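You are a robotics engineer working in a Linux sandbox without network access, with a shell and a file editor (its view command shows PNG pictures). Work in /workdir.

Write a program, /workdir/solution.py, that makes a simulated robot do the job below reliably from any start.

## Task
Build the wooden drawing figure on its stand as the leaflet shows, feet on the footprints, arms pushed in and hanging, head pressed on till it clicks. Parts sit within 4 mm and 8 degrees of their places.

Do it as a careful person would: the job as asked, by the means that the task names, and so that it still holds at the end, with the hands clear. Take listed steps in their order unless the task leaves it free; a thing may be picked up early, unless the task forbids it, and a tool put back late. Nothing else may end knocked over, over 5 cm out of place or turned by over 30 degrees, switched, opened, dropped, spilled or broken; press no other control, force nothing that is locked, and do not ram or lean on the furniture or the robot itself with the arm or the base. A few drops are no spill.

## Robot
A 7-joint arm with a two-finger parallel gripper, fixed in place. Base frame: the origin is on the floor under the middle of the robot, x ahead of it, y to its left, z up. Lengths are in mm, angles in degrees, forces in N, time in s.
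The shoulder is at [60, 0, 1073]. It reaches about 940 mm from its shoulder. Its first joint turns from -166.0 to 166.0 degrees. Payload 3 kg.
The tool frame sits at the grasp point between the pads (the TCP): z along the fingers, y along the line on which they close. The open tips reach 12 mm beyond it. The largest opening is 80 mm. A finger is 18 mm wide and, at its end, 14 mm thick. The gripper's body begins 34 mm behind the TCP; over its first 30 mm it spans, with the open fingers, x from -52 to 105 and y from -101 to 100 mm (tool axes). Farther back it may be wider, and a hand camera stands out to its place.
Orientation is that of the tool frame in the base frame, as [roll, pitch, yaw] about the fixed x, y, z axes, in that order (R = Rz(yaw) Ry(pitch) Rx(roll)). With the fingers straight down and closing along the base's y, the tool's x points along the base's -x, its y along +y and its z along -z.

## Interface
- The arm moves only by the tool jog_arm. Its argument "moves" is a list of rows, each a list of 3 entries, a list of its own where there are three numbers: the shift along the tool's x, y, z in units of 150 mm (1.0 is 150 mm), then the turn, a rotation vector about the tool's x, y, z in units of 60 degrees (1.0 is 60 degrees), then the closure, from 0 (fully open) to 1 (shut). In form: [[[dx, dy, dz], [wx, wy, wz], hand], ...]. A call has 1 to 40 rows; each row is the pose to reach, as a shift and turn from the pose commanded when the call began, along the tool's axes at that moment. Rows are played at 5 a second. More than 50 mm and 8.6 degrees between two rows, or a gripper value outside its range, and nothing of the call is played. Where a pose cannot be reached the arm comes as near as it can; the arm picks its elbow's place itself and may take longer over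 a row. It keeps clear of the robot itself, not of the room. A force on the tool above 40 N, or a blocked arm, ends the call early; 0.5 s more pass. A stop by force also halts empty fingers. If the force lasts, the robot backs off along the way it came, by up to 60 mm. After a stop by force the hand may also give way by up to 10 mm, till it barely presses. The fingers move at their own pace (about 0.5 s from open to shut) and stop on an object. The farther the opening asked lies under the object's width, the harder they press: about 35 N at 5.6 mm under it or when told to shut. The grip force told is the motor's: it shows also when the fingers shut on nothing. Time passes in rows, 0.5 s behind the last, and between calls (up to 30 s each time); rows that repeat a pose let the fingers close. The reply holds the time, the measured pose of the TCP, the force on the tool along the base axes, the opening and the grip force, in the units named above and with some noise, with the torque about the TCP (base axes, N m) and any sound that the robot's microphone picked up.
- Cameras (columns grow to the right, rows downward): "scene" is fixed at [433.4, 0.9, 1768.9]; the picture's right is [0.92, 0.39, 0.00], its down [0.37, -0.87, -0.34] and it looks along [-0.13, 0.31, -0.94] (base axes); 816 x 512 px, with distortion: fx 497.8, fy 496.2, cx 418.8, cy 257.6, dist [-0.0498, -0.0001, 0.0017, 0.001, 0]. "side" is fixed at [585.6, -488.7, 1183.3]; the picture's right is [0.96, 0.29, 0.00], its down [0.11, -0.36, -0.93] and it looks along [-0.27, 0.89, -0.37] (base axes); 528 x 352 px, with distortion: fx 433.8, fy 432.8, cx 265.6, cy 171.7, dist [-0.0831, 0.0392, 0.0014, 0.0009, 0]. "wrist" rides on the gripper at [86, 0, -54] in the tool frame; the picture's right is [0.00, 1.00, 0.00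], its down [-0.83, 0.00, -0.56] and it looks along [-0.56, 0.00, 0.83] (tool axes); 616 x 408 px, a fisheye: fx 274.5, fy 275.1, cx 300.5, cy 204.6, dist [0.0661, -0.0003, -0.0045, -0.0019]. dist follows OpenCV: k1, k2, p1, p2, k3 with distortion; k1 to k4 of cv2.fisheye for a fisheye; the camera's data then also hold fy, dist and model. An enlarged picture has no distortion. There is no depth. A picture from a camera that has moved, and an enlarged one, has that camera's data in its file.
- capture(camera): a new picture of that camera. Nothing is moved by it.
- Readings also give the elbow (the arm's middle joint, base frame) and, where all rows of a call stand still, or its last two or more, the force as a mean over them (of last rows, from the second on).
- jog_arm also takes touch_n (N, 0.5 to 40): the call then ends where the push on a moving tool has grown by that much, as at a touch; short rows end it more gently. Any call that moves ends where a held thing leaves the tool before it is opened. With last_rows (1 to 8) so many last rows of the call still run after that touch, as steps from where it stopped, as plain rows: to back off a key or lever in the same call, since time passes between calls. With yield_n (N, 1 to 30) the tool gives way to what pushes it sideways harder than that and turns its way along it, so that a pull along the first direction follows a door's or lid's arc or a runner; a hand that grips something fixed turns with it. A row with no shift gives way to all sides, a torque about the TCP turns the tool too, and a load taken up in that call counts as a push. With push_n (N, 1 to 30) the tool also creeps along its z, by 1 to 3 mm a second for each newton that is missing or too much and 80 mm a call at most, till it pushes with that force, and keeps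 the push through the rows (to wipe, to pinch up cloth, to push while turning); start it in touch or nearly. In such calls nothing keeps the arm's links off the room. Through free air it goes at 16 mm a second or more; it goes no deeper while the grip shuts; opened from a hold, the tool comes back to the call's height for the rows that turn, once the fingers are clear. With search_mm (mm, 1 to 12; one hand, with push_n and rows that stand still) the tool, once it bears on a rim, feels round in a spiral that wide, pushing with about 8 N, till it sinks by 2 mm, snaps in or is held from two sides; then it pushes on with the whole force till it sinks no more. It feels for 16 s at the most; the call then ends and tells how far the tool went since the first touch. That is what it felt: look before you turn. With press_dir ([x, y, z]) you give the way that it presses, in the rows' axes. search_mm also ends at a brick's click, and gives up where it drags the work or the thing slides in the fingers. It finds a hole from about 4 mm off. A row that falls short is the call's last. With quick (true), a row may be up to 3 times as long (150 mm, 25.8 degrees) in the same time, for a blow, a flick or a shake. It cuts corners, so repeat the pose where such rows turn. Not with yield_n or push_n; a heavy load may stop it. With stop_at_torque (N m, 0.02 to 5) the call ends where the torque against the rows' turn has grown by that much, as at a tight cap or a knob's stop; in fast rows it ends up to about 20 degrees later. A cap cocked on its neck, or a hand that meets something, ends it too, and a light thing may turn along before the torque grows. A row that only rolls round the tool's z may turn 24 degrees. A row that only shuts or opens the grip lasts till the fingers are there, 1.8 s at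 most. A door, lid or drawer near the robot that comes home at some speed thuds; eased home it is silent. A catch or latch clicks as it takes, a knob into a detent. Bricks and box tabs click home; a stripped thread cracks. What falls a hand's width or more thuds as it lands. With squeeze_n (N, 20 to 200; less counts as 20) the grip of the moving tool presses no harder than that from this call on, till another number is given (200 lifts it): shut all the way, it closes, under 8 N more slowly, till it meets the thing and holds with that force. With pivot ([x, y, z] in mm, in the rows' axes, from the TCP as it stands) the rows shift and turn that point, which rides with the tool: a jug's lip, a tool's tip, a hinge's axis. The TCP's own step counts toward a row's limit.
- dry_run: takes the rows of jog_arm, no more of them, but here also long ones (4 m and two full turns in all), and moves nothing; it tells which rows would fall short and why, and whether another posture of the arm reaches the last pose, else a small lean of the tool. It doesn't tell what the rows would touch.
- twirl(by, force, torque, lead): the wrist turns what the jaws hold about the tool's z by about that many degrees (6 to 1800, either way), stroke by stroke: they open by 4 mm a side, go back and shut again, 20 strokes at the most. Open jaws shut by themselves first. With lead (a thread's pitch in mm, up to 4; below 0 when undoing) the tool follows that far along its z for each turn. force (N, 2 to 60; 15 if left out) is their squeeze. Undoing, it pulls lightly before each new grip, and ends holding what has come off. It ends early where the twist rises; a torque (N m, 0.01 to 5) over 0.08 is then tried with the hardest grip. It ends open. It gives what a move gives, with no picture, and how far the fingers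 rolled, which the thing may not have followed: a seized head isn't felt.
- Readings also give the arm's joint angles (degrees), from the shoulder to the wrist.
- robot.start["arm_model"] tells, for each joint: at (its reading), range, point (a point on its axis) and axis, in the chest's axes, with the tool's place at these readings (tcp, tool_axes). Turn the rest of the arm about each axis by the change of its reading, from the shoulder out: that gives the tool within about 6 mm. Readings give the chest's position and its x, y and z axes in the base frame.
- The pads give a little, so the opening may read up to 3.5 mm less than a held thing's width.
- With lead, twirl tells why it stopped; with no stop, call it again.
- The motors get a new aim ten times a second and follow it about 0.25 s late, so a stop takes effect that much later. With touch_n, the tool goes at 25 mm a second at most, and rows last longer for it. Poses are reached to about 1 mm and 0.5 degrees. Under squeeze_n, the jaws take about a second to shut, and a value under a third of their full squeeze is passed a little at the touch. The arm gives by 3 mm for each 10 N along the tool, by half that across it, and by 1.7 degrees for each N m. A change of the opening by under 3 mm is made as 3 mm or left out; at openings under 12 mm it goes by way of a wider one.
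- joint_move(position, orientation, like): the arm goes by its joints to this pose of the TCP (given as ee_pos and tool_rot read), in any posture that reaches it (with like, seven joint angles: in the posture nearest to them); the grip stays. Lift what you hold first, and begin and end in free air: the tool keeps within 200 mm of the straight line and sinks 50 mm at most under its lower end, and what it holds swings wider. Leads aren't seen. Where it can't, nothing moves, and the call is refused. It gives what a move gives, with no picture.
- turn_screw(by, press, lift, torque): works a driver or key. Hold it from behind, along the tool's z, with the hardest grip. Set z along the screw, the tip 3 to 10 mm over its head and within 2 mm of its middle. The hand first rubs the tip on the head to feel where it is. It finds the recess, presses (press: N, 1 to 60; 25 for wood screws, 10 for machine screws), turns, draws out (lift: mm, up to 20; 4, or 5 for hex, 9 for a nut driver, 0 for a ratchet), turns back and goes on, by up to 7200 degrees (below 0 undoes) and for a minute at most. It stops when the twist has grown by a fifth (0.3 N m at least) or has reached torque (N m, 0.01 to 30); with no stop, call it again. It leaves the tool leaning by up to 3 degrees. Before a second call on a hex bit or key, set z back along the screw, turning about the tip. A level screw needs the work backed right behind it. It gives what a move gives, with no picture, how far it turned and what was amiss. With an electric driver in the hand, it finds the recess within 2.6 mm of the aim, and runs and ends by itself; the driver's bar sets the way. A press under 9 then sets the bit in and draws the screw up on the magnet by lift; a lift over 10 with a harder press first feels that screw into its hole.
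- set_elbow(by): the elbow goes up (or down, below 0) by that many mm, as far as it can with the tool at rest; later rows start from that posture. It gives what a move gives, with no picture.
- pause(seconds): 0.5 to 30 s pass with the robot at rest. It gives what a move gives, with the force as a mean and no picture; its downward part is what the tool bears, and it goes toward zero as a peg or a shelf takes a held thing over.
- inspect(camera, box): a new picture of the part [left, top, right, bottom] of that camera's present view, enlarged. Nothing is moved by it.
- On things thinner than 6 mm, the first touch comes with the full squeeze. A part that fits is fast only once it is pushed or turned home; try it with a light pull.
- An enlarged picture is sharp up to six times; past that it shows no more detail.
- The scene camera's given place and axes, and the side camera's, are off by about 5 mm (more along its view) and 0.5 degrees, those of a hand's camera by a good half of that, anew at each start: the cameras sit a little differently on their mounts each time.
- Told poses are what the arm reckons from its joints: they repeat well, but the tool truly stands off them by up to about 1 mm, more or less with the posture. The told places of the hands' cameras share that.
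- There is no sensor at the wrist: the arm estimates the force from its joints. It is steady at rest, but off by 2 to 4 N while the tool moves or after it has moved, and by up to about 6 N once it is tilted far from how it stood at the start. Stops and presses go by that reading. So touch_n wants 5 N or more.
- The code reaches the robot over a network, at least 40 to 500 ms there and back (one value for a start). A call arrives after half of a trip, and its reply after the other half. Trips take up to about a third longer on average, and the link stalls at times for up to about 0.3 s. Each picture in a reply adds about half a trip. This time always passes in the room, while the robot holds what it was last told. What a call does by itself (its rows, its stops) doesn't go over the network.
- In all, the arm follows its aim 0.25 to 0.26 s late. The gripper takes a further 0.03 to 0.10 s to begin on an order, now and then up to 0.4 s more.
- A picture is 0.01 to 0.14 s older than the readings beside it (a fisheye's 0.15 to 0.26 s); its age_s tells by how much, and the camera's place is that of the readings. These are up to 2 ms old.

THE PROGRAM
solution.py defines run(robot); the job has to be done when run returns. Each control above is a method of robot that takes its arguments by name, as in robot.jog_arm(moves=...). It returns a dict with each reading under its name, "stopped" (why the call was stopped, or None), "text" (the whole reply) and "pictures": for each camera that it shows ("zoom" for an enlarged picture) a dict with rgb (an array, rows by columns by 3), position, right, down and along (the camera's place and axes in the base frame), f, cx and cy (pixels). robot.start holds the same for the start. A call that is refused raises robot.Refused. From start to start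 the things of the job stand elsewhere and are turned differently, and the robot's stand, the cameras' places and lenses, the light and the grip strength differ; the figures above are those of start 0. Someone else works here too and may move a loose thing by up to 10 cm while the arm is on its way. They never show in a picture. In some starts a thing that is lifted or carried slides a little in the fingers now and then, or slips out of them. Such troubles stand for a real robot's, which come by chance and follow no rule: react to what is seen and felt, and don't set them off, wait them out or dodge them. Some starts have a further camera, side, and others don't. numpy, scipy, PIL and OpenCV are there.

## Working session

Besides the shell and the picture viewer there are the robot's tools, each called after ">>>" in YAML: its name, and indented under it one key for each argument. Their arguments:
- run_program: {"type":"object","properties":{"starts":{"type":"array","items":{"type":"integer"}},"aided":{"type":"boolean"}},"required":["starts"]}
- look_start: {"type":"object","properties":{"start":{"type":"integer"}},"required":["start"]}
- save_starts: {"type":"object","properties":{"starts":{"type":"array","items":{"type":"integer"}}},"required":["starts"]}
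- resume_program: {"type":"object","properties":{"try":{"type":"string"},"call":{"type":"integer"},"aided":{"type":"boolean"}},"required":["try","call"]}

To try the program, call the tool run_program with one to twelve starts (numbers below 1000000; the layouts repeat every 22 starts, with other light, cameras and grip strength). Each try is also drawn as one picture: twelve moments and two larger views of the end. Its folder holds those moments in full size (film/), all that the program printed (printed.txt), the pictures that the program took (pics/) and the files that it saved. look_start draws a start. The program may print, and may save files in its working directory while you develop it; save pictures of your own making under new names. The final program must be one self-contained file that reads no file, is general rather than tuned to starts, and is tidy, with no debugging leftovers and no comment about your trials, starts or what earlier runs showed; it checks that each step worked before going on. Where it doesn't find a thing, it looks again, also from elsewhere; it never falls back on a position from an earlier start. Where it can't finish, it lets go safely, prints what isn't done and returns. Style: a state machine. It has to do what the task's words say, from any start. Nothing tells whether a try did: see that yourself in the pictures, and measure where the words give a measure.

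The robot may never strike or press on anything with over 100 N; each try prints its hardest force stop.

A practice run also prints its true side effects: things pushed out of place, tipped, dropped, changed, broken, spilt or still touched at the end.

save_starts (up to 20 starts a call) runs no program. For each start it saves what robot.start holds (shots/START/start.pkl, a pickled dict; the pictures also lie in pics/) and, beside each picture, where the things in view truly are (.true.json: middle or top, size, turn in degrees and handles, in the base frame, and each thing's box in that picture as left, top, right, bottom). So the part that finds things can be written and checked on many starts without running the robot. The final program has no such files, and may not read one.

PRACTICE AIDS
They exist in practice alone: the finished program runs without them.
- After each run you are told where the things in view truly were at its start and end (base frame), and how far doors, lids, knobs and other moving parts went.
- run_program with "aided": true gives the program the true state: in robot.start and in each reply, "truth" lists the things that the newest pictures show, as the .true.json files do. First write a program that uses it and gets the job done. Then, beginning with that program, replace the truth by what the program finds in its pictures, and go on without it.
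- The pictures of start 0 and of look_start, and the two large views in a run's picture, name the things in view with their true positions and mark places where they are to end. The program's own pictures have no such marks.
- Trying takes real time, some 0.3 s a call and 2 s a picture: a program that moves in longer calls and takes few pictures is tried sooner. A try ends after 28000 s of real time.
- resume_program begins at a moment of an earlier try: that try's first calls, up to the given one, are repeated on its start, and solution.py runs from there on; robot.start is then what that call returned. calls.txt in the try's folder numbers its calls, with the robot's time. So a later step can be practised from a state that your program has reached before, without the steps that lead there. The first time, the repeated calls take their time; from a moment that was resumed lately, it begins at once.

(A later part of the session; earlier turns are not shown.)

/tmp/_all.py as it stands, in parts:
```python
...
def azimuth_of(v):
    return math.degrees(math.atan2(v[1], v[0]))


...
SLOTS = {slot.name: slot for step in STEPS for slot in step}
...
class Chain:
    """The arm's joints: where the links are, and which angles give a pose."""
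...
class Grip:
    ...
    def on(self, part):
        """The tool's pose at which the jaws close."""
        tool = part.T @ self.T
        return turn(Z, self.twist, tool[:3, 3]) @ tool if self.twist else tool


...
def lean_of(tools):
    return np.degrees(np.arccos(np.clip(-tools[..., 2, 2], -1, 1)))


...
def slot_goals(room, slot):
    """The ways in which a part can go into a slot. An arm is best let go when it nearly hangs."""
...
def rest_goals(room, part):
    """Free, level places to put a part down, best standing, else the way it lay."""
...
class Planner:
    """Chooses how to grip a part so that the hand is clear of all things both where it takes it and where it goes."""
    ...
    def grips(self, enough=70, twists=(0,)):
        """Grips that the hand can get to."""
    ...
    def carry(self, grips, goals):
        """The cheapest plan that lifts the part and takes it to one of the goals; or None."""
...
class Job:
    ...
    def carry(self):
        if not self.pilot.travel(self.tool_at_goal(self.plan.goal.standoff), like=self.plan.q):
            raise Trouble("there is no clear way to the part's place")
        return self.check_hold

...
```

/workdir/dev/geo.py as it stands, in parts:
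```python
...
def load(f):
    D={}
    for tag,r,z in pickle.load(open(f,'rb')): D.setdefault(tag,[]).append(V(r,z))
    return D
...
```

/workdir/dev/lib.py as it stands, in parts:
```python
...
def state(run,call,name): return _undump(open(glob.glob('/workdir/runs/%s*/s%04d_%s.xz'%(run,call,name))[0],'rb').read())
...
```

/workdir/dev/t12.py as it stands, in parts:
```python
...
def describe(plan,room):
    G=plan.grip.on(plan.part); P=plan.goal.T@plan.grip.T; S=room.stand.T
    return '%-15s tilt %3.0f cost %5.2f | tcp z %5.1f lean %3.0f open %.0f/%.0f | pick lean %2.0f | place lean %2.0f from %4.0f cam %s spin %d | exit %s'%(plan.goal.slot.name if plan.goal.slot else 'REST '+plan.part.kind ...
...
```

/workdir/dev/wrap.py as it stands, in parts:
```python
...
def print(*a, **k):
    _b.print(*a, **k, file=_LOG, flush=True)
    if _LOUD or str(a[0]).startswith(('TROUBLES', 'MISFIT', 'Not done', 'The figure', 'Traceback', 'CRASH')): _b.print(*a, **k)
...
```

```bash
cd /workdir && cat src/d_find.py; cat dev/lib.py dev/build.sh dev/s12.py dev/t13.py
```

```text
# ---------------------------------------------------------------------------------------------------- finding things

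class Field:
    """How much the cells of a block of the room show a colour in the views: 1 fully, -1 not at all, 0 unseen.

    In a strict field a cell must show the colour in all views that tell, and two must tell.
    """

    def __init__(self, views, centre, radius, reach, cell, strict=False):
        self.views, self.cell, self.strict = views, cell, strict
        count = math.ceil((radius + reach) / cell) + 1
        self.side = 2 * count + 1
        self.cells = grid(*[np.arange(-count, count + 1) * cell] * 2) + centre[:2]
        self.inner = np.linalg.norm(self.cells - centre[:2], axis=1) <= radius
        self.layers = {}

    def layer(self, colour, height):
        level = round(height / self.cell * 2) if not self.strict else 2 * round(height / self.cell)
        if (colour, level) not in self.layers:
            points = np.column_stack([self.cells, np.full(len(self.cells), level * self.cell / 2)])
            values = np.array([v.sample(v.colour_map(colour), v.project(points), np.nan) for v in self.views])
            telling = np.sum(~np.isnan(values), 0)
            value = np.fmin.reduce(values, 0) if self.strict else np.nansum(values, 0) / np.maximum(telling, 1)
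            self.layers[colour, level] = np.where(telling > self.strict, 2 * value - 1, 0).astype(np.float32)
        return self.layers[colour, level]

    def score(self, probes, T, places):
        """The weighted agreement with probes (points, colour, weight) of a body at T, shifted onto each place."""
        total = np.zeros(len(places), np.float32)
        for points, colour, weight in probes:
            for x, y, z in apply(T, points):
                offset = round(x / self.cell) * self.side + round(y / self.cell)
                total += self.layer(colour, z)[places + offset] * (weight / len(points))
        return total

    def search(self, probes, attitudes, where, least, count=1, apart=20):
        """The best poses with a score of `least` or more, from the attitudes shifted onto the cells `where`."""
        places = np.flatnonzero(where & self.inner)
        scores = np.array([self.score(probes, T, places) for T in attitudes])
        found = []
        while len(found) < count and scores.size and scores.max() >= least:
            which, place = np.unravel_index(scores.argmax(), scores.shape)
            found.append(moved(attitudes[which], np.r_[self.cells[places[place]], 0]))
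            alike = [np.trace(T[:3, :3].T @ attitudes[which][:3, :3]) > 1.5 or apart > 100 for T in attitudes]
            near = np.linalg.norm(self.cells[places] - self.cells[places[place]], axis=1) < apart
            scores[np.ix_(alike, near)] = -np.inf
        return found


def headings(height, step, span=360):
    return [shift(z=height) @ turn(Z, yaw) for yaw in np.arange(0, span, step)]


def standing_doubt(along, about):
    return doubt((along, along, 0.5), (0.05, 0.05, about))


def some(points, count):
    return points[np.random.default_rng(0).permutation(len(points))[:count]]


def find_stand(views, table_height, centre, radius):
    """The stand, as a brown disc with two pale footprints on the green table; or None."""
    field = Field(views, centre, radius, 100, 5)
    prints = grid((-17, 17), (-30, -20, -10, 0, 8), (0,))
    probes = [(lathe((0, 48), (0, 63))[::3], brown, 0.4), (prints, brown, -0.3), (lathe((-22, 95))[::2], green, 0.3)]
    top = table_height + 22
    discs = field.score(probes[::2], shift(z=top), np.flatnonzero(field.inner))
    likely = np.zeros(len(field.cells), bool)
    likely[field.inner] = discs > max(0.3, discs.max() - 0.15)
    for T in field.search(probes, headings(top, 8), likely, 0.5):
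        disc = fit_pose(views, SHAPES["stand"].pieces[:1], T, standing_doubt(6, 0.1), (10, 5, 3), brown)
        fits = [fit_pose(views, FOOTPRINTS, disc.T @ turn(Z, yaw), standing_doubt(1.5, 8), (4, 3, 2), cream)
                for yaw in (0, 180)]
        return Thing("stand", max(fits, key=lambda fit: fit.support).T)
    return None


def find_leaflet(views, table_height, centre):
    """The leaflet, as a pale leaning sheet with green table before it and at both sides; or None."""
    field = Field(views, centre, 450, 330, 10)
    top = SHAPES["leaflet"].pieces[0][-1] * [0, 1, 1]
    face = np.vstack([grid((-195, -100, 0, 100, 195), (0,), (0,)) + top * share for share in (0.05, 0.25, 0.5)])
    probes = [(face, green, -0.2), (face, grey, 0.2), (grid(np.linspace(-190, 190, 9), (-18,), (0,)), green, 0.3),
              (grid((-235, 235), (-10, 15, 40), (0,)), green, 0.3)]
    for T in field.search(probes, headings(table_height, 4), field.inner, 0.55):
        fit = fit_pose(views, SHAPES["leaflet"].pieces, T, standing_doubt(15, 4), (20, 10, 5, 3), grey, step=10)
        return Thing("leaflet", fit.T)
    return None


def find_boards(views, table_height, centre, radius, leaflet):
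    """The grey boards that the parts are laid out on."""
    field = Field(views, centre, radius, 230, 10)
    rim = np.array([p for p in grid(np.linspace(-1, 1, 5), np.linspace(-1, 1, 5), (0,)) if np.abs(p).max() == 1])
    probes = [(np.vstack([rim * [115, 135, 0], rim * [60, 70, 0]]), grey, 0.55), (rim * [146, 166, 0], grey, -0.25),
              (rim * [146, 166, 0], green, 0.2)]
    before_leaflet = (field.cells - leaflet.T[:2, 3]) @ leaflet.T[:2, 1] < 0
    attitudes = [T @ turn(Z, azimuth_of(leaflet.T[:3, 0]) - 90) for T in headings(table_height + 9, 4, 180)]
    poses = field.search(probes, attitudes, before_leaflet, 0.55, 2, 250)
    return [Thing("board", fit_pose(views, SHAPES["board"].pieces, T, standing_doubt(15, 5), (20, 10, 4, 2), grey,
                                    step=10).T) for T in poses]


def find_hanger(views, board):
    """The dark T that stands on one of the boards; or None."""
    shape = SHAPES["hanger"]
    field = Field(views, board.T[:3, 3], 190, 50, 5, strict=True)
    core = np.vstack([grid((0,), (0,), np.arange(40, 150, 10)), grid(np.arange(-24, 25, 8), (-5, 5), (140,))])
    probes = [(core, dark, 0.6), (some(shape.around[shape.around[:, 2] > 90], 40), dark, -0.4)]
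    height = board.T[2, 3]
    for T in field.search(probes, headings(height, 15, 180), field.layer(dark, height + 140) > -0.5, 0.35):
        return Thing("hanger", fit_pose(views, shape.pieces, T, standing_doubt(6, 10), (8, 4, 2, 1), dark).T)
    return None


class TableTop:
    """Where the table is."""

    def __init__(self, views, table_height, centre, things):
        field = Field(views, centre, 900, 0, 8)
        self.corner, self.cell = field.cells[0], field.cell
        top = field.layer(green, table_height) > 0
        for thing in things:
            local = apply(invert(thing.T), np.column_stack([field.cells, np.zeros(len(top))]))
            top |= np.all(np.abs(local[:, :2]) < thing.shape.high[:2], 1)
        top = top.reshape(field.side, -1)
        self.plain = ndimage.distance_transform_edt(top) * self.cell
        top = ndimage.binary_fill_holes(ndimage.binary_closing(ndimage.binary_opening(top), iterations=3))
        self.inland = (ndimage.distance_transform_edt(top) - ndimage.distance_transform_edt(~top)) * self.cell

    def cells(self, points):
        index = np.rint((points[:, :2] - self.corner) / self.cell).astype(int)
        return tuple(np.clip(index, 0, len(self.inland) - 1).T)

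    def depth(self, points):
        """How far within the table's edge points lie."""
        return self.inland[self.cells(points)]

    def smooth_round(self, points):
        """How far round points the top shows no seam or mark."""
        return self.plain[self.cells(points)]


def parts_map(view, room):
    """Where a view shows the parts' wood; not a number where they would be hidden or like what is behind them."""
    likeness = wood(view.rgb)
    pixels = grid(*[np.arange(0, n, 4) + 1.5 for n in view.size[::-1]])[:, ::-1]
    beside = room.table.depth(view.on_plane(pixels, room.table_height)) < 10
    beside = cv2.resize(beside.reshape(-(-view.size[::-1] // 4)).astype(np.uint8), view.size, None, 0, 0, 0) > 0
    woody = beside | view.silhouette(room.leaflet.pieces + room.stand.pieces, 3)
    woody |= view.silhouette([piece for part in room.built.values() for piece in part.pieces], 3)
    hiding = view.silhouette(room.hanger.pieces, 2) if room.hanger else False
    return np.where(view.covered | (woody & (likeness > 0.1)) | (hiding & (likeness < 0.5)), np.nan, likeness)


def resting_attitudes(kind, up, step, height):
    """The part at rest in this way on a top of this height, at all headings, with its middle over the origin."""
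    shape = SHAPES[kind]
    T = pose(R=axes(up, X if abs(unit(up)[0]) < 0.4 else Z).T)
    middle = apply(T, shape.middle)
    T = moved(T, [-middle[0], -middle[1], -apply(T, shape.corners)[:, 2].min()])
    return [heading_pose @ T for heading_pose in headings(height, step)]


def hiding_masks(views, thing, others):
    """For each view, where the hand or things nearer to the camera hide this thing."""
    masks = []
    for view in views:
        camera = view.T[:3, 3]
        nearer = [o for o in others if np.linalg.norm(o.middle - camera) < np.linalg.norm(thing.middle - camera)]
        masks.append(view.covered | view.silhouette([piece for o in nearer for piece in o.pieces], 2))
    return masks


def wood_share(views, thing):
    """How much of a part's silhouettes shows wood."""
    values = np.concatenate([view.colour_map(wood)[view.silhouette(thing.pieces)] for view in views])
    values = values[~np.isnan(values)]
    return values.mean() if len(values) else 0.0


def overlap(a, b):
    return np.mean(b.shape.distance(apply(invert(b.T) @ a.T, some(a.shape.inside, 150)))[0] < 0)


def settle(part, room):
    """Sets a part upright if it nearly is, and down on what lies under it."""
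    if angle_between(part.T[:3, 2], Z) < (13 if part.kind == "waist ball" else 5):
        part.T = pose(part.middle, axes(Z, part.T[:3, 0])) @ pose(-part.shape.middle)
    part.T = moved(part.T, -Z * np.clip(np.min(part.corners[:, 2] - room.ground(part.corners)), -3, 3))


def shows_strays(view, room):
    """Whether a view shows bright wood where no part is known to be."""
    mm = view.scale(view.on_plane(view.centre[None], room.table_height)[0])
    known = view.silhouette([piece for part in room.loose for piece in part.pieces], round(5 * mm))
    bright = view.rgb[..., 0] > 0.62 * np.median(view.rgb[..., 1])
    strays = ndimage.binary_opening((parts_map(view, room) > 0.6) & bright & ~known, iterations=math.ceil(2.5 * mm))
    return strays.sum() > 120 * mm ** 2


def find_parts(views, room, centre, radius, wanted):
    """The loose parts round a place, at most so many of each kind as `wanted` lists, and the wood left unexplained.

    The room is carved down to the cells that are wood in all views. Each way of resting that fits there is moved
    onto the pictures' edges, and those that meet them best are kept.
    """
    for view in views:
        view.maps[wood] = parts_map(view, room)
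    field = Field(views, centre, radius, 95, 3, strict=True)
    heights = room.table_height + np.arange(6, 130, 3)
    solid = np.array([field.layer(wood, z) > 0.2 for z in heights]) & (room.table.depth(field.cells) > -25)
    where = ndimage.binary_dilation(solid[:14].any(0).reshape(field.side, -1), iterations=2).ravel()
    hanger = [room.hanger] if room.hanger else []
    tops = {room.table_height, room.table_height + 9}
    if np.linalg.norm(room.stand.T[:2, 3] - centre[:2]) < radius:
        tops.add(room.stand.T[2, 3])
    candidates = []
    for kind in set(wanted):
        shape = SHAPES[kind]
        probes = [(some(shape.inside, 50), wood, 0.65), (some(shape.around, 40), wood, -0.35)]
        for up, step in RESTING[kind]:
            attitudes = [T for top in tops for T in resting_attitudes(kind, up, step, top)]
            for T in field.search(probes, attitudes, where, 0.3, 5):
                part = Thing(kind, T)
                hidden = hiding_masks(views, part, hanger)
                fit = fit_pose(views, shape.pieces, T, doubt(5, 12), (7, 4, 2, 1), hidden=hidden, step=4)
                part.T = fit.T
                if fit.support > 0.4 and abs(np.min(part.corners[:, 2] - room.ground(part.corners))) < 6:
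                    candidates.append((fit.support + wood_share(views, part), part))
    parts = []
    for quality, part in sorted(candidates, key=lambda c: -c[0]):
        room_left = sum(other.kind == part.kind for other in parts) < wanted.count(part.kind)
        if quality > 1.5 and room_left and all(max(overlap(part, o), overlap(o, part)) < 0.15 for o in parts):
            parts.append(part)
    for part in parts:
        hidden = hiding_masks(views, part, parts + hanger)
        part.T = fit_pose(views, part.shape.pieces, part.T, doubt(3, 6), (2, 1), hidden=hidden, step=3).T
        settle(part, room)
    level, cell = np.nonzero(ndimage.binary_erosion(solid.reshape(len(solid), field.side, -1)).reshape(solid.shape))
    left = np.column_stack([field.cells[cell], heights[level]])
    for thing in parts + list(room.built.values()) + room.fixtures():
        left = left[cKDTree(thing.skin).query(left)[0] > 22]
    return parts, left
import glob,json,pickle,time,sys
_src=''.join(open(f).read() for f in sorted(glob.glob('/workdir/src/[a-y]_*.py')))
open('/tmp/_all.py','w').write(_src)
exec(compile(_src,'/tmp/_all.py','exec'))
np.set_printoptions(precision=2,suppress=True,linewidth=170)
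def loadview(f,mount=None):
    z=json.load(open(f[:-3]+'json')); z['rgb']=cv2.imread(f)[...,::-1].copy(); v=View(z,np.ones(3))
    if mount is not None: v.T=v.told@mount
    return v
def mount_of(m): return pose(m[:3],Rotation.from_rotvec(m[3:],degrees=True).as_matrix())
def overlay(v,bodies,size=None,step=6,gain=1.0):
    im=np.clip(v.rgb[...,::-1]*gain,0,255).astype(np.uint8).copy()
    for k,pcs in enumerate(bodies):
        for u in v.outline(pcs,step)[1]: cv2.circle(im,(int(u[0]*16),int(u[1]*16)),14,[(255,0,255),(255,255,0),(0,0,255),(255,0,0)][k%4],-1,cv2.LINE_AA,4)
    return im if size is None else cv2.resize(im,(size,int(size*im.shape[0]/im.shape[1])),interpolation=cv2.INTER_AREA)
def sheet(ims,cols,name='/tmp/m.png'):
    H=max(i.shape[0] for i in ims); W=max(i.shape[1] for i in ims); M=np.zeros((-(-len(ims)//cols)*H,cols*W,3),np.uint8)
    for k,i in enumerate(ims): M[k//cols*H:k//cols*H+i.shape[0],k%cols*W:k%cols*W+i.shape[1]]=i if i.ndim==3 else i[...,None]
    cv2.imwrite(name,M)
def loadrun(d,mount=None):
    log=json.load(open(d+'/log.json')); F=sorted(glob.glob(d+'/pics/*zoom.png')); out={}; g=np.ones(3)
    for tag,e in log.items():
        f=F[e['n']]; z=json.load(open(f[:-3]+'json')); z['rgb']=cv2.imread(f)[...,::-1].copy(); v=View(z,g); g=v.gains
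        if mount is not None: v.T=v.told@mount
        v.covered=v.silhouette([apply(np.array(e['at']),p) for p in hand_pieces(e['gap'],0.5)[:7]],2); out[tag]=v
    return out
RUNS=sorted(glob.glob('/workdir/runs/01[67]_*'),key=lambda d:int(d.split('start')[1]))
exec(open('/workdir/dev/wrap.py').read().split('def _unplain')[1].join(['def _unplain','']).split('_RESUME = None')[0].replace('_pickle','pickle'))
def state(run,call,name): return _undump(open(glob.glob('/workdir/runs/%s*/s%04d_%s.xz'%(run,call,name))[0],'rb').read())
def zoomviews(run,mount):
    out=[]; g=np.ones(3)
    for f in sorted(glob.glob('/workdir/runs/%s*/pics/*zoom.png'%run)):
        z=json.load(open(f[:-3]+'json')); z['rgb']=cv2.imread(f)[...,::-1].copy(); v=View(z,g); g=v.gains; v.T=v.told@mount; v.file=f; out.append(v)
    return out
def inspects(run):
    d=glob.glob('/workdir/runs/%s*'%run)[0]
    calls=[int(l.split()[0]) for l in open(d+'/calls.txt') if 'inspect' in l]
    F=sorted(glob.glob(d+'/pics/*zoom.png'),key=lambda f:int(f.split('/')[-1].split('_')[0]))
    n=min(len(calls),len(F)); return dict(zip(calls[-n:],F[-n:]))
def view_at(run,call,hand,gap):
    I=inspects(run); c=min(k for k in I if k>=call); z=json.load(open(I[c][:-3]+'json')); z['rgb']=cv2.imread(I[c])[...,::-1].copy()
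    v=View(z,hand['gains']); v.told=moved(v.told,-hand.get('camera_offset',0*Z)); v.T=v.told@hand['mount']; v.at=v.told@invert(CAMERA); v.call=c; v.gap=gap
    v.covered=v.silhouette([apply(v.at,p) for p in hand_pieces(gap,0.5)[:7]],2); return v
#!/bin/bash
# build.sh final | dev [extra python] | resume RUNDIR CALL STATE [extra python]
cd /workdir
cat src/[a-y]_*.py > solution.py
[ "$1" = final ] && exit
cat dev/wrap.py >> solution.py
if [ "$1" = resume ]; then
  f=$(ls runs/$2*/s$(printf %04d $3)_$4.xz runs/$2*/*/s$(printf %04d $3)_$4.xz 2>/dev/null | head -1)
  echo "_RESUME = ($3, '$(base64 -w0 $f)')" >> solution.py; echo "$5" >> solution.py
else echo "$2" >> solution.py; fi
python -c "import ast;ast.parse(open('solution.py').read())"
from lib import *
import os
run,c,off=sys.argv[1],int(sys.argv[2]),int(sys.argv[3])
d=state(run,c,'recover'); h=d['hand']; room=d['room']; I=inspects(run); ks=[k for k in sorted(I) if k>c-off][:3]
vs=[view_at(run,k,h,h['gap']) for k in ks]
for v in vs:
    if h['load']: v.covered|=v.silhouette(Thing(h['load'].kind,v.at@h['load'].T).pieces,round(1.5*v.scale(v.at[:3,3])))
st=find_stand(vs,room.table_height,room.stand.T[:3,3],150); print(ks,st and (st.T-room.stand.T)[:3,3],st and azimuth_of(st.T[:3,0])-azimuth_of(room.stand.T[:3,0]))
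T=find_figure(vs,room); print(T is not None and ((T-room.stand.T)[:3,3],azimuth_of(T[:3,0])-azimuth_of(room.stand.T[:3,0])))
ims=[]
for v in vs:
    im=overlay(v,[room.stand.pieces,[p for b in room.built.values() for p in b.pieces]],None,8,1.3); im[v.covered]//=2; ims.append(cv2.resize(im,(500,500),interpolation=cv2.INTER_AREA))
sheet(ims,3)
from t12 import *
def arm_rooms():
    R={}
    for n,room in rooms().items():
        for step in STEPS[:-1]:
            for s in step:
                ps=[p for p in room.loose if p.kind==s.kind]
                if ps: room=room.with_built(ps[0],s)
        room.shunned=[]; R[str(n)]=(room,Chain(pickle.load(open(f'../shots/{n}/start.pkl','rb'))))
    for n in (0,1,2):
        fs=sorted(glob.glob(f'../runs/030_start{n}/s*_choose.xz'))
        for f in fs:
            d=state(f.split('/')[-2],int(f.split('/')[-1][1:5]),'choose')
            if 'head' in d['room'].built and d['clicked']: break
        R['r%d'%n]=(d['room'],Chain(pickle.load(open(f'../shots/{n}/start.pkl','rb'))))
    return R
if __name__=='__main__':
  for n,(room,chain) in arm_rooms().items():
    print('==',n,'stand',room.stand.T[:2,3].round(),'front az %.0f'%azimuth_of(-room.stand.T[:3,1]),'hanger',room.hanger and room.hanger.T[:2,3].round())
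    for part in [p for p in room.loose if p.kind=='arm']:
        pl=Planner(room,chain,part); t=time.time(); grips=pl.grips()
        print('  arm',part.middle.round(),'up',part.T[2,:3].round(2),'grips',len(grips),'camside',sum(invert(g.T)[0,3]>15 for g in grips))
        for slot in STEPS[-1]:
            for side in (1,-1):
                gs=[g for g in grips if invert(g.T)[0,3]*side>15]
                p=pl.carry(gs,slot_goals(room,slot))
                if side==1 or p: print('     ',side,p and describe(p,room)[:135])
```

```bash
cd /workdir && ls runs/032_start7 | grep -v '^f0\|^s0' ; grep -n "TROUBLE\|PLAN\|parts" runs/032_start7/log.txt | cut -c1-260 | head -50
```

```text
calls.txt
film
film.png
log.txt
pics
printed.txt
solution.py
6:    parts [('hip block', [370, 190, 783], 0), ('chest block', [614, 276, 785], 0), ('head', [539, 359, 763], 75), ('arm', [638, 145, 763], 86), ('arm', [568, 202, 757], 87)] strays 34
9:    parts [('thigh', [69, 467, 791], 0), ('waist ball', [113, 509, 757], 0), ('lower leg', [64, 749, 798], 0), ('thigh', [178, 646, 791], 0), ('lower leg', [-28, 697, 798], 0)] strays 0
11:  PLAN left lower leg tilt 0 cost 0.00 | z 74.5 open 21/37 tw 0 | pick lean 0 | place lean 0 from 159 cam - spin 0 | exit [ 0.  0. 50.]
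18:  TROUBLE carry: the part slipped out of the fingers
22:    parts [('lower leg', [64, 749, 798], 0), ('thigh', [69, 467, 791], 0), ('thigh', [178, 646, 791], 0), ('waist ball', [113, 509, 759], 16), ('lower leg', [43, 606, 759], 89)] strays 0
24:  PLAN right lower leg tilt 0 cost 1.51 | z 74.5 open 21/37 tw 0 | pick lean 0 | place lean 0 from 159 cam - spin 0 | exit [ 0.  0. 50.]
42:  TROUBLE set_on: the right lower leg has slid in the jaws
46:  PLAN left lower leg tilt 0 cost 0.40 | z 82.9 open 21/37 tw 0 | pick lean 1 | place lean 1 from -129 cam - spin 0 | exit 
63:  PLAN REST lower leg tilt 89 cost 2.82 | z 69.0 open 21/37 tw 0 | pick lean 1 | place lean 1 from -32 cam - spin 0 | exit [ 0.  0. 50.]
75:    parts [('thigh', [69, 467, 791], 0), ('waist ball', [113, 509, 757], 0), ('thigh', [178, 646, 791], 0), ('lower leg', [253, 567, 752], 88)] strays 4030
77:  PLAN REST lower leg tilt 88 cost 2.42 | z 69.0 open 21/37 tw 0 | pick lean 2 | place lean 2 from -32 cam - spin 0 | exit [ 0.  0. 50.]
89:    parts [('thigh', [178, 646, 791], 0), ('waist ball', [113, 509, 761], 21), ('thigh', [69, 467, 791], 0), ('lower leg', [253, 566, 752], 88)] strays 4145
91:  PLAN REST lower leg tilt 88 cost 2.41 | z 69.0 open 21/37 tw 0 | pick lean 2 | place lean 2 from -33 cam - spin 0 | exit [ 0.  0. 50.]
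103:    parts [('thigh', [69, 467, 791], 0), ('thigh', [178, 646, 791], 0), ('waist ball', [113, 509, 757], 0), ('lower leg', [252, 566, 752], 88)] strays 4145
105:  PLAN REST lower leg tilt 88 cost 2.41 | z 69.0 open 21/37 tw 0 | pick lean 2 | place lean 2 from -33 cam - spin 0 | exit [ 0.  0. 50.]
117:    parts [('thigh', [178, 646, 791], 0), ('thigh', [69, 467, 791], 0), ('waist ball', [113, 509, 757], 0), ('lower leg', [252, 567, 752], 88)] strays 4135
119:  TROUBLE choose: the lower leg cannot be gripped where it is
123:    parts [('thigh', [178, 646, 791], 0), ('thigh', [69, 467, 791], 0), ('lower leg', [252, 567, 752], 89), ('waist ball', [112, 510, 757], 0)] strays 0
125:  TROUBLE choose: the lower leg cannot be gripped where it is
129:    parts [('thigh', [69, 467, 791], 0), ('waist ball', [113, 510, 760], 25), ('thigh', [178, 646, 791], 0), ('lower leg', [252, 567, 752], 89)] strays 552
131:  TROUBLE choose: the lower leg cannot be gripped where it is
135:    parts [('waist ball', [113, 510, 760], 18), ('thigh', [178, 647, 791], 0), ('thigh', [69, 467, 791], 0), ('lower leg', [252, 567, 752], 88)] strays 341
137:  TROUBLE choose: the lower leg cannot be gripped where it is
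141:    parts [('thigh', [69, 467, 791], 0), ('thigh', [178, 646, 791], 0), ('lower leg', [252, 566, 752], 89), ('waist ball', [113, 510, 760], 24)] strays 0
143:  TROUBLE choose: the lower leg cannot be gripped where it is
147:    parts [('waist ball', [113, 509, 757], 0), ('thigh', [69, 467, 791], 0), ('thigh', [178, 646, 791], 0), ('lower leg', [253, 567, 752], 89)] strays 702
149:  TROUBLE choose: the lower leg cannot be gripped where it is
153:    parts [('thigh', [178, 646, 791], 0), ('thigh', [69, 467, 791], 0), ('lower leg', [252, 567, 752], 88), ('waist ball', [112, 510, 757], 0)] strays 359
155:  TROUBLE choose: the lower leg cannot be gripped where it is
159:    parts [('thigh', [69, 467, 791], 0), ('thigh', [178, 647, 791], 0), ('lower leg', [253, 567, 752], 89), ('waist ball', [112, 510, 760], 23)] strays 0
161:  TROUBLE choose: the lower leg cannot be gripped where it is
165:    parts [('waist ball', [113, 510, 757], 0), ('thigh', [178, 646, 791], 0), ('thigh', [69, 467, 791], 0), ('lower leg', [253, 567, 752], 89)] strays 739
167:  TROUBLE choose: the lower leg cannot be gripped where it is
171:    parts [('thigh', [178, 646, 791], 0), ('thigh', [69, 467, 791], 0), ('waist ball', [112, 510, 760], 18), ('lower leg', [252, 566, 752], 89)] strays 290
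173:  TROUBLE choose: the lower leg cannot be gripped where it is
177:    parts [('thigh', [69, 467, 791], 0), ('thigh', [178, 646, 791], 0), ('lower leg', [252, 566, 752], 89), ('waist ball', [112, 510, 757], 0)] strays 0
179:  TROUBLE choose: the lower leg cannot be gripped where it is
181:TROUBLES ['105 carry: the part slipped out of the fingers', '175 set_on: the right lower leg has slid in the jaws', '423 choose: the lower leg cannot be gripped where it is', '450 choose: the lower leg cannot be gripped where it is', '477 choose: the lower
```

```bash
cd /workdir && sed -n 11,92p runs/032_start7/log.txt | cut -c1-170
```

```text
  PLAN left lower leg tilt 0 cost 0.00 | z 74.5 open 21/37 tw 0 | pick lean 0 | place lean 0 from 159 cam - spin 0 | exit [ 0.  0. 50.]
[90|111s|101] approach
    loose lower leg   n1 sup 0.95/60 d [-0.2  0.5 -0. ] [0.  0.  2.6]
    loose lower leg   n2 sup 0.88/328 d [-0.  -0.1  0.4] [-0.  -0.  -2.7]
[97|129s|110] take
[102|137s|113] carry
      stopped the held thing left the tool; the commanded pose is now the measured one [3.1, 0.9, 2.2]
  TROUBLE carry: the part slipped out of the fingers
[105|141s|116] recover
[106|142s|116] choose
[106|142s|116] survey
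    parts [('lower leg', [64, 749, 798], 0), ('thigh', [69, 467, 791], 0), ('thigh', [178, 646, 791], 0), ('waist ball', [113, 509, 759], 16), ('lower leg', [43, 606, 759
[129|171s|135] choose
  PLAN right lower leg tilt 0 cost 1.51 | z 74.5 open 21/37 tw 0 | pick lean 0 | place lean 0 from 159 cam - spin 0 | exit [ 0.  0. 50.]
[129|171s|141] approach
    loose lower leg   n1 sup 0.88/60 d [-1.1 -0.7 -0. ] [-0.  0.  2.]
    loose lower leg   n2 sup 0.86/328 d [0.6 0.6 0.3] [ 0.   0.  -2.7]
[137|189s|149] take
[142|197s|153] carry
[149|209s|161] check_hold
    held  lower leg   sup 0.77/175 d [-0.2  0.5  2.8] [ 0.8  2.4 -0. ] gap 17.6
[152|211s|164] align
    sights h 55 [([27, -13, 0], 0.95)]
    prints n1 sup 0.98/333 d [ 0.3 -0.1 -0.3] [-0. -0.  0.]
    sights h 32 [([25, -38, 0], 1.0), ([20, 40, 0], 0.94)]
    held  lower leg   sup 0.64/183 d [ 0.3 -0.5  2.2] [-0.5  0.3  0.8] gap 17.3
    prints n3 sup 0.97/1044 d [-0.1 -0.   0.1] [-0. -0. -0.]
[167|224s|175] set_on
    hover err [0.05, 0.16, -0.0] hop [0. 0. 0.]
    press 7 -> h 22.8 F [0.8, -0.7, 6.2] gap 17.3
    held  lower leg   sup 0.78/184 d [-0.3  0.3  3.3] [ 0.2 -1.5  1.4] gap 17.3
  TROUBLE set_on: the right lower leg has slid in the jaws
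[175|231s|180] recover
[178|235s|182] find_figure
[190|248s|194] replan
  PLAN left lower leg tilt 0 cost 0.40 | z 82.9 open 21/37 tw 0 | pick lean 1 | place lean 1 from -129 cam - spin 0 | exit 
[190|248s|194] carry
[193|254s|198] check_hold
    held  lower leg   sup 0.86/198 d [0.3 0.1 0.3] [-0.3  0.6  0.5] gap 17.3
[196|256s|200] align
    sights h 55 [([0, 0, 0], 0.99)]
    prints n1 sup 0.98/347 d [0.1 0.1 0. ] [-0. -0.  0.]
    sights h 32 [([30, 2, 0], 1.0), ([3, -45, 0], 1.0)]
    held  lower leg   sup 0.89/195 d [ 0.1 -0.1 -0. ] [-0.  -0.2  0.5] gap 17.3
    prints n3 sup 0.98/1032 d [ 0.  -0.  -0.2] [-0. -0.  0.]
[211|269s|211] set_on
    hover err [0.26, 0.15, -0.0] hop [0. 0. 0.]
    press 7 -> h -0.5 F [1.6, -0.3, 1.8] gap 17.3
[215|275s|215] release
[218|280s|217] check
    built left lower leg  n2 sup 0.86/477 vs drawn [-0.1 -0.1 -0.2] [-0.1  0.  -0.6]
[231|299s|227] choose
  PLAN REST lower leg tilt 89 cost 2.82 | z 69.0 open 21/37 tw 0 | pick lean 1 | place lean 1 from -32 cam - spin 0 | exit [ 0.  0. 50.]
[231|299s|228] approach
    loose lower leg   n1 sup 0.88/106 d [-0.1  0.3 -0. ] [-0.1  0.1  0.7]
    loose lower leg   n2 sup 0.87/418 d [ 0.4 -0.7 -0.2] [-0.1  0.3 -0.4]
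[242|315s|236] take
[247|323s|240] carry
[251|329s|244] check_hold
    held  lower leg   sup 0.87/270 d [-0.4 -0.2 -0. ] [0.7 0.3 0. ] gap 19.4
[254|331s|246] set_down
[256|336s|249] release
[259|340s|251] choose
[259|340s|251] survey
    parts [('thigh', [69, 467, 791], 0), ('waist ball', [113, 509, 757], 0), ('thigh', [178, 646, 791], 0), ('lower leg', [253, 567, 752], 88)] strays 4030
[283|369s|272] choose
  PLAN REST lower leg tilt 88 cost 2.42 | z 69.0 open 21/37 tw 0 | pick lean 2 | place lean 2 from -32 cam - spin 0 | exit [ 0.  0. 50.]
[283|369s|273] approach
    loose lower leg   n1 sup 0.95/105 d [ 0.2  0.6 -0. ] [0.2 0.1 0.3]
    loose lower leg   n2 sup 0.94/417 d [ 0.3 -0.2 -1. ] [-0.6 -0.2  0. ]
[291|382s|281] take
[296|390s|285] carry
[297|391s|286] check_hold
    held  lower leg   sup 0.90/275 d [ 0.2 -0.2  0.7] [1.1 0.3 0.3] gap 19.8
[300|393s|289] set_down
[302|398s|292] release
[305|403s|294] choose
[305|403s|294] survey
    parts [('thigh', [178, 646, 791], 0), ('waist ball', [113, 509, 761], 21), ('thigh', [69, 467, 791], 0), ('lower leg', [253, 566, 752], 88)] strays 4145
[329|432s|315] choose
  PLAN REST lower leg tilt 88 cost 2.41 | z 69.0 open 21/37 tw 0 | pick lean 2 | place lean 2 from -33 cam - spin 0 | exit [ 0.  0. 50.]
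[329|432s|317] approach
```

View /workdir/runs/032_start7/film.png

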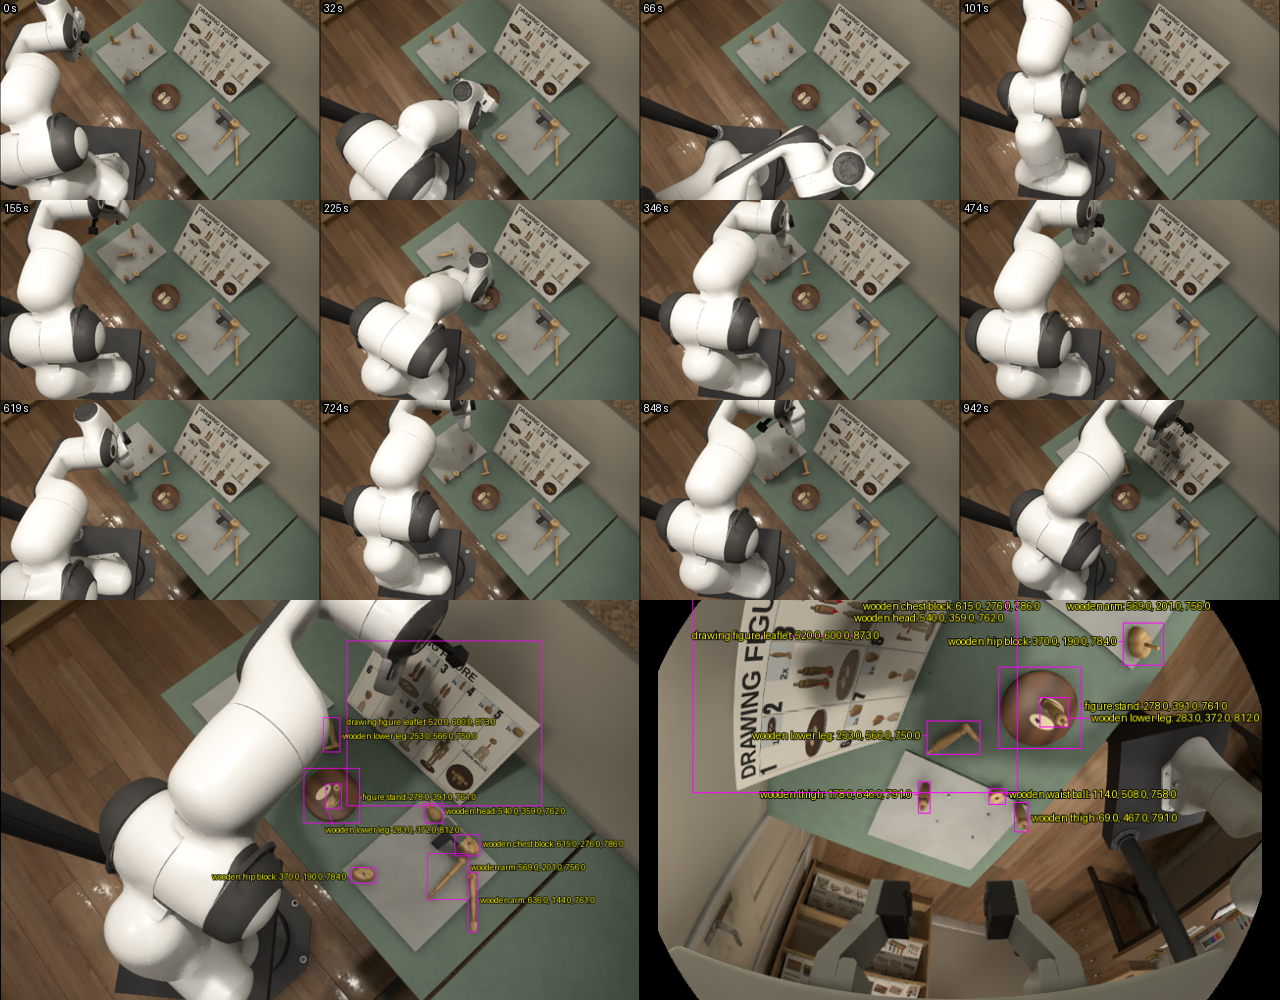

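```bash
cd /workdir/dev && cat t12.py | head -34; cat > s13.py <<'E'
from t12 import *
d=state('032_start7',283,'choose'); room=d['room']; ch=Chain(pickle.load(open('../shots/7/start.pkl','rb')))
c=room.clutter; print(len(c), c.min(0), c.max(0)); 
if len(c): print(np.unique((c//30*30).astype(int),axis=0)[:30].tolist())
print(room.leaflet.T[:3,3], azimuth_of(room.leaflet.T[:3,0]))
part=[p for p in room.loose if p.kind=='lower leg'][0]; print('up',part.T[2,:3])
pl=Planner(room,ch,part); t=time.time(); g=pl.grips(); print(len(g),time.time()-t, sorted(set((round(float(lean_of(x.on(part)))),round(x.T[2,3])) for x in g)))
goals=[x for x in rest_goals(room,part) if x.T[2,2]>0.99]; print(len(goals))
p=pl.carry(g,goals); print(p and describe(p,room), time.time()-t)
g=pl.grips(400); print(len(g),time.time()-t)
p=pl.carry(g,goals); print(p and describe(p,room), time.time()-t)
p=pl.carry(g,slot_goals(room,SLOTS['right lower leg'])); print(p and describe(p,room), time.time()-t)
E
python s13.py
```

```text
from t6 import *
import os
def rooms():
    if os.path.exists('/tmp/rooms2.pkl'): return pickle.load(open('/tmp/rooms2.pkl','rb'))
    out={}
    for d in RUNS:
        n,V,room=setup(d); room.boards.sort(key=lambda b:apply(invert(room.leaflet.T),b.T[:3,3])[0])
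        for b in room.boards:
            if b.T[:3,0]@room.leaflet.T[:3,0]<0: b.T=b.T@turn(Z,180)
        for z in (1,0):
            views=[V[k] for k in V if k.startswith('zone%d'%z)]; b=room.boards[z]; room.hanger=find_hanger(views,b) or room.hanger
            room.loose+=find_parts(views,room,b.T[:3,3],290,KIT)[0]
        for p in room.loose:
            if angle_between(p.T[:3,2],Z)<(13 if p.kind=='waist ball' else 5): p.T=pose(np.r_[p.T[:2,3],room.ground(p.T[None,:3,3])],axes(Z,p.T[:3,0]))
            p.T=moved(p.T,-Z*np.min(p.corners[:,2]-room.ground(p.corners)))
        out[n]=room
    pickle.dump(out,open('/tmp/rooms2.pkl','wb')); return out
def describe(plan,room):
    G=plan.grip.on(plan.part); P=plan.goal.T@plan.grip.T; S=room.stand.T
    return '%-15s tilt %3.0f cost %5.2f | tcp z %5.1f lean %3.0f open %.0f/%.0f | pick lean %2.0f | place lean %2.0f from %4.0f cam %s spin %d | exit %s'%(plan.goal.slot.name if plan.goal.slot else 'REST '+plan.part.kind,angle_between(plan.part.T[:3,2],Z),plan.cost,plan.grip.T[2,3],angle_between(plan.grip.T[:3,2],-Z),plan.grip.width,plan.grip.opening,lean_of(G),lean_of(P),azimuth_of(-P[:3,2]@S[:3,:3]),'up' if P[2,0]>0.05 else 'down' if P[2,0]<-.05 else '-',plan.goal.spin,(np.round(plan.exit[-1]) if len(plan.exit) else '',plan.grip.twist,plan.grip.overhead))
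if __name__=='__main__':
  for n,room in rooms().items():
    if sys.argv[1:] and str(n) not in sys.argv[1:]: continue
    chain=Chain(pickle.load(open(f'../shots/{n}/start.pkl','rb'))); print('== start',n)
    for step in STEPS:
        while (slots:=[s for s in step if s.name not in room.built]):
            t=time.time(); plan=plan_step(room,chain,slots)
            if not plan:
                plan=plan_detour(room,chain,slots[0].kind); print('   NO PLAN',slots[0].name,plan and describe(plan,room))
                room=room.with_built([p for p in room.loose if p.kind==slots[0].kind][0],slots[0]); continue
            print('  ',describe(plan,room),'t %.1f'%(time.time()-t)); room=room.with_built(plan.part,plan.goal.slot)
    for name in ('left arm','right arm'):
        t=time.time(); ps=plan_touch_up(room,chain,SLOTS[name]); print('   trim',ps and describe(ps,room),'t %.1f'%(time.time()-t))
34 [589.45 252.34 824.38] [601.45 267.34 836.38]
[[570, 240, 810], [600, 240, 810]]
[454.03 532.79 740.47] -41.94680803866589
up [ 1.   -0.01  0.03]
126 0.5826690196990967 [(2, 42), (2, 56), (2, 69), (8, 43), (8, 57), (8, 70), (12, 41), (12, 55), (12, 68), (18, 44), (18, 45), (18, 58), (18, 59), (18, 71), (18, 72), (22, 39), (22, 53), (22, 66), (22, 67), (28, 46), (32, 38), (32, 52), (32, 65), (42, 51)]
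36
REST lower leg  tilt  88 cost  2.95 | tcp z  57.9 lean  70 open 22/38 | pick lean 18 | place lean 70 from    8 cam up spin 0 | exit (array([ 0.,  0., 50.]), 0, False) 1.2584702968597412
126 1.8849327564239502
REST lower leg  tilt  88 cost  2.95 | tcp z  57.9 lean  70 open 22/38 | pick lean 18 | place lean 70 from    8 cam up spin 0 | exit (array([ 0.,  0., 50.]), 0, False) 2.54396653175354
None 2.5538864135742188
```

```bash
cd /workdir && grep -n "TROUBLE \|PLAN\|parts\|stopped" runs/032_start8/log.txt | cut -c1-215 | head -50
```

```text
6:    parts [('chest block', [739, -288, 785], 0), ('hip block', [768, -204, 783], 0), ('head', [688, -159, 763], 79), ('arm', [630, -278, 756], 88), ('arm', [683, -88, 756], 88)] strays 0
9:    parts [('lower leg', [784, 389, 798], 0), ('thigh', [773, 484, 791], 0), ('thigh', [666, 462, 791], 0), ('lower leg', [602, 522, 798], 0), ('waist ball', [588, 433, 757], 0)] strays 0
11:  PLAN right lower leg tilt 0 cost 0.05 | z 74.5 open 21/37 tw 0 | pick lean 0 | place lean 0 from 101 cam - spin 0 | exit [ 0.  0. 50.]
32:  PLAN left lower leg tilt 0 cost 0.05 | z 74.4 open 21/37 tw 0 | pick lean 10 | place lean 10 from 30 cam down spin 0 | exit [ 0.  0. 50.]
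54:  PLAN right thigh tilt 0 cost 0.20 | z 57.2 open 25/41 tw 0 | pick lean 20 | place lean 20 from 105 cam up spin 255 | exit [ 0.  0. 50.]
77:  PLAN left thigh tilt 0 cost 0.00 | z 57.5 open 25/41 tw 0 | pick lean 0 | place lean 0 from 112 cam - spin 0 | exit [ 0.  0. 50.]
101:  PLAN REST chest block tilt 0 cost 0.62 | z 49.5 open 37/53 tw 0 | pick lean 0 | place lean 0 from -138 cam - spin 0 | exit [ 0.  0. 50.]
113:    parts [('chest block', [506, -484, 777], 0), ('arm', [630, -278, 757], 88)] strays 3238
115:  PLAN hip block tilt 0 cost 3.12 | z 48.9 open 7/23 tw 0 | pick lean 70 | place lean 70 from -180 cam up spin 180 | exit [-40.   0. 170.]
128:  TROUBLE align: the right thigh is not where it was
132:  PLAN hip block tilt 0 cost 3.12 | z 49.0 open 7/23 tw 0 | pick lean 69 | place lean 69 from -0 cam up spin 0 | exit 
142:  TROUBLE align: the left thigh is not where it was
146:  PLAN hip block tilt 0 cost 4.08 | z 49.2 open 7/23 tw 0 | pick lean 69 | place lean 69 from 179 cam up spin 180 | exit 
155:  TROUBLE align: the right thigh is not where it was
159:  PLAN hip block tilt 0 cost 4.11 | z 49.5 open 7/23 tw 0 | pick lean 69 | place lean 69 from -1 cam up spin 0 | exit 
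169:  TROUBLE align: the left thigh is not where it was
173:  PLAN REST hip block tilt 0 cost 4.68 | z 49.6 open 7/23 tw 0 | pick lean 69 | place lean 69 from -118 cam up spin 0 | exit 
181:    parts [('hip block', [609, 265, 775], 0), ('waist ball', [589, 433, 760], 14)] strays 0
183:  PLAN hip block tilt 0 cost 0.00 | z 52.5 open 7/23 tw 0 | pick lean 0 | place lean 0 from 112 cam - spin 0 | exit [ 0.  0. 50.]
210:  PLAN waist ball tilt 14 cost 0.67 | z 16.9 open 34/50 tw 0 | pick lean 7 | place lean 10 from 175 cam up spin 180 | exit [ 0.  0. 50.]
236:  PLAN chest block tilt 0 cost 0.00 | z 49.5 open 37/53 tw 0 | pick lean 0 | place lean 0 from 112 cam - spin 180 | exit [ 0.  0. 50.]
263:  PLAN head tilt 79 cost 3.07 | z 34.4 open 31/47 tw 0 | pick lean 15 | place lean 80 from 178 cam up spin 195 | exit [  0.   0. 110.]
269:  TROUBLE carry: there is no clear way to the part's place
272:  PLAN head tilt 77 cost 3.07 | z 34.4 open 31/47 tw 0 | pick lean 15 | place lean 80 from 13 cam up spin 30 | exit 
310:  PLAN right arm tilt 88 cost 4.88 | z -65.0 open 14/30 tw 0 | pick lean 8 | place lean 14 from 161 cam up spin -75 | exit [ 0.  0. 50.]
316:  TROUBLE carry: there is no clear way to the part's place
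319:  PLAN left arm tilt 89 cost 1.89 | z -64.2 open 14/30 tw 0 | pick lean 9 | place lean 46 from -72 cam up spin -35 | exit 
346:  PLAN left arm tilt 4 cost 1.83 | z -40.5 open 16/32 tw 0 | pick lean 51 | place lean 50 from 12 cam down spin 0 | exit 
363:  PLAN right arm tilt 88 cost 5.84 | z -88.0 open 12/28 tw 0 | pick lean 2 | place lean 20 from -179 cam - spin -90 | exit [  0.   0. 120.]
369:  TROUBLE carry: there is no clear way to the part's place
372:  PLAN right arm tilt 89 cost 7.03 | z -88.1 open 12/28 tw 0 | pick lean 1 | place lean 20 from -179 cam - spin -90 | exit 
374:  TROUBLE carry: there is no clear way to the part's place
377:  PLAN right arm tilt 89 cost 8.03 | z -88.1 open 12/28 tw 0 | pick lean 1 | place lean 20 from -179 cam - spin -90 | exit 
379:  TROUBLE carry: there is no clear way to the part's place
382:  PLAN right arm tilt 89 cost 9.03 | z -88.1 open 12/28 tw 0 | pick lean 1 | place lean 20 from -179 cam - spin -90 | exit 
384:  TROUBLE carry: there is no clear way to the part's place
387:  PLAN REST arm tilt 89 cost 2.20 | z -88.1 open 12/28 tw 0 | pick lean 1 | place lean 1 from -99 cam - spin 0 | exit 
395:    parts [('arm', [631, -109, 756], 88)] strays 0
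397:  PLAN right arm tilt 88 cost 3.84 | z -44.0 open 16/32 tw 0 | pick lean 2 | place lean 19 from -179 cam - spin -90 | exit [  0.   0. 120.]
428:  PLAN right arm tilt 3 cost 2.76 | z -52.2 open 14/30 tw 0 | pick lean 63 | place lean 60 from -154 cam up spin 0 | exit 
```

```bash
cd /workdir && sed -n 115,145p runs/032_start8/log.txt | cut -c1-170; ls runs/032_start8 | grep -E '^(f04[0-9]{2}|f05[0-2][0-9])' | tr '\n' ' '; grep -n "recover" runs/032_start8/log.txt
```

```text
  PLAN hip block tilt 0 cost 3.12 | z 48.9 open 7/23 tw 0 | pick lean 70 | place lean 70 from -180 cam up spin 180 | exit [-40.   0. 170.]
[352|501s|386] approach
    loose hip block   n1 sup 1.00/63 d [ 0.3  0.3 -0. ] [ 0.  -0.  -0.4]
    loose hip block   n2 sup 0.99/234 d [-0.1 -0.4  0.5] [ 0.  -0.   0.8]
[362|525s|398] take
[369|538s|406] carry
[374|546s|414] check_hold
    held  hip block   sup 1.00/30 d [-0.3 -0.8 -0. ] [0.3 0.4 0.2] gap 5.9
[377|549s|417] align
    sights h 49 []
    sights h 26 [([20, 40, 0], 0.32), ([-40, 20, 0], 0.23)]
    held  hip block   sup 1.00/32 d [-0.   0.1  0.1] [-0.   0.5  0. ] gap 5.6
    built right thigh     n2 sup 0.00/0 vs drawn [ 0.6 -0.3  0.3] [ 0. -0.  0.]
  TROUBLE align: the right thigh is not where it was
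[388|558s|426] recover
[391|562s|429] find_figure
[404|578s|445] replan
  PLAN hip block tilt 0 cost 3.12 | z 49.0 open 7/23 tw 0 | pick lean 69 | place lean 69 from -0 cam up spin 0 | exit 
[404|578s|445] carry
[407|584s|450] check_hold
    held  hip block   sup 1.00/32 d [-0.2  0.8 -0. ] [-0.3  0.2 -0.1] gap 5.6
[410|587s|453] align
    sights h 49 []
    sights h 26 [([3, -45, 0], 0.27)]
    held  hip block   sup 1.00/32 d [-0.   0.1 -0. ] [ 0. -0. -0.] gap 5.6
    built right thigh     n1 sup 1.00/77 vs drawn [ 0.8  0.2 -0.1] [0. 0. 0.]
    built left thigh      n1 sup 0.00/0 vs drawn [ 0.6 -0.1  0.2] [ 0.   0.1 -0. ]
  TROUBLE align: the left thigh is not where it was
[417|592s|459] recover
[420|596s|462] find_figure
[432|611s|477] replan
f0409_held_hip_block.jpg f0416_held_hip_block.jpg f0417_built_left_thigh.jpg f0417_built_right_thigh.jpg f0436_held_hip_block.jpg f0447_held_hip_block.jpg f0448_built_right_thigh.jpg f0469_held_hip_block.jpg f0476_held_hip_block.jpg f0477_built_left_thigh.jpg f0477_built_right_thigh.jpg f0498_held_hip_block.jpg 129:[388|558s|426] recover
143:[417|592s|459] recover
156:[448|626s|496] recover
170:[477|661s|538] recover
270:[719|979s|826] recover
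317:[803|1112s|947] recover
370:[924|1265s|1075] recover
375:[925|1268s|1078] recover
380:[926|1271s|1081] recover
385:[927|1274s|1084] recover
```

```bash
cd /workdir/runs/032_start8 && python -c "
import cv2,numpy as np
a=[cv2.imread(f) for f in ('f0416_held_hip_block.jpg','f0417_built_left_thigh.jpg','f0448_built_right_thigh.jpg')]
cv2.imwrite('/tmp/m.png',cv2.resize(np.hstack(a),None,fx=0.6,fy=0.6))"
```

```text
(no output)
```

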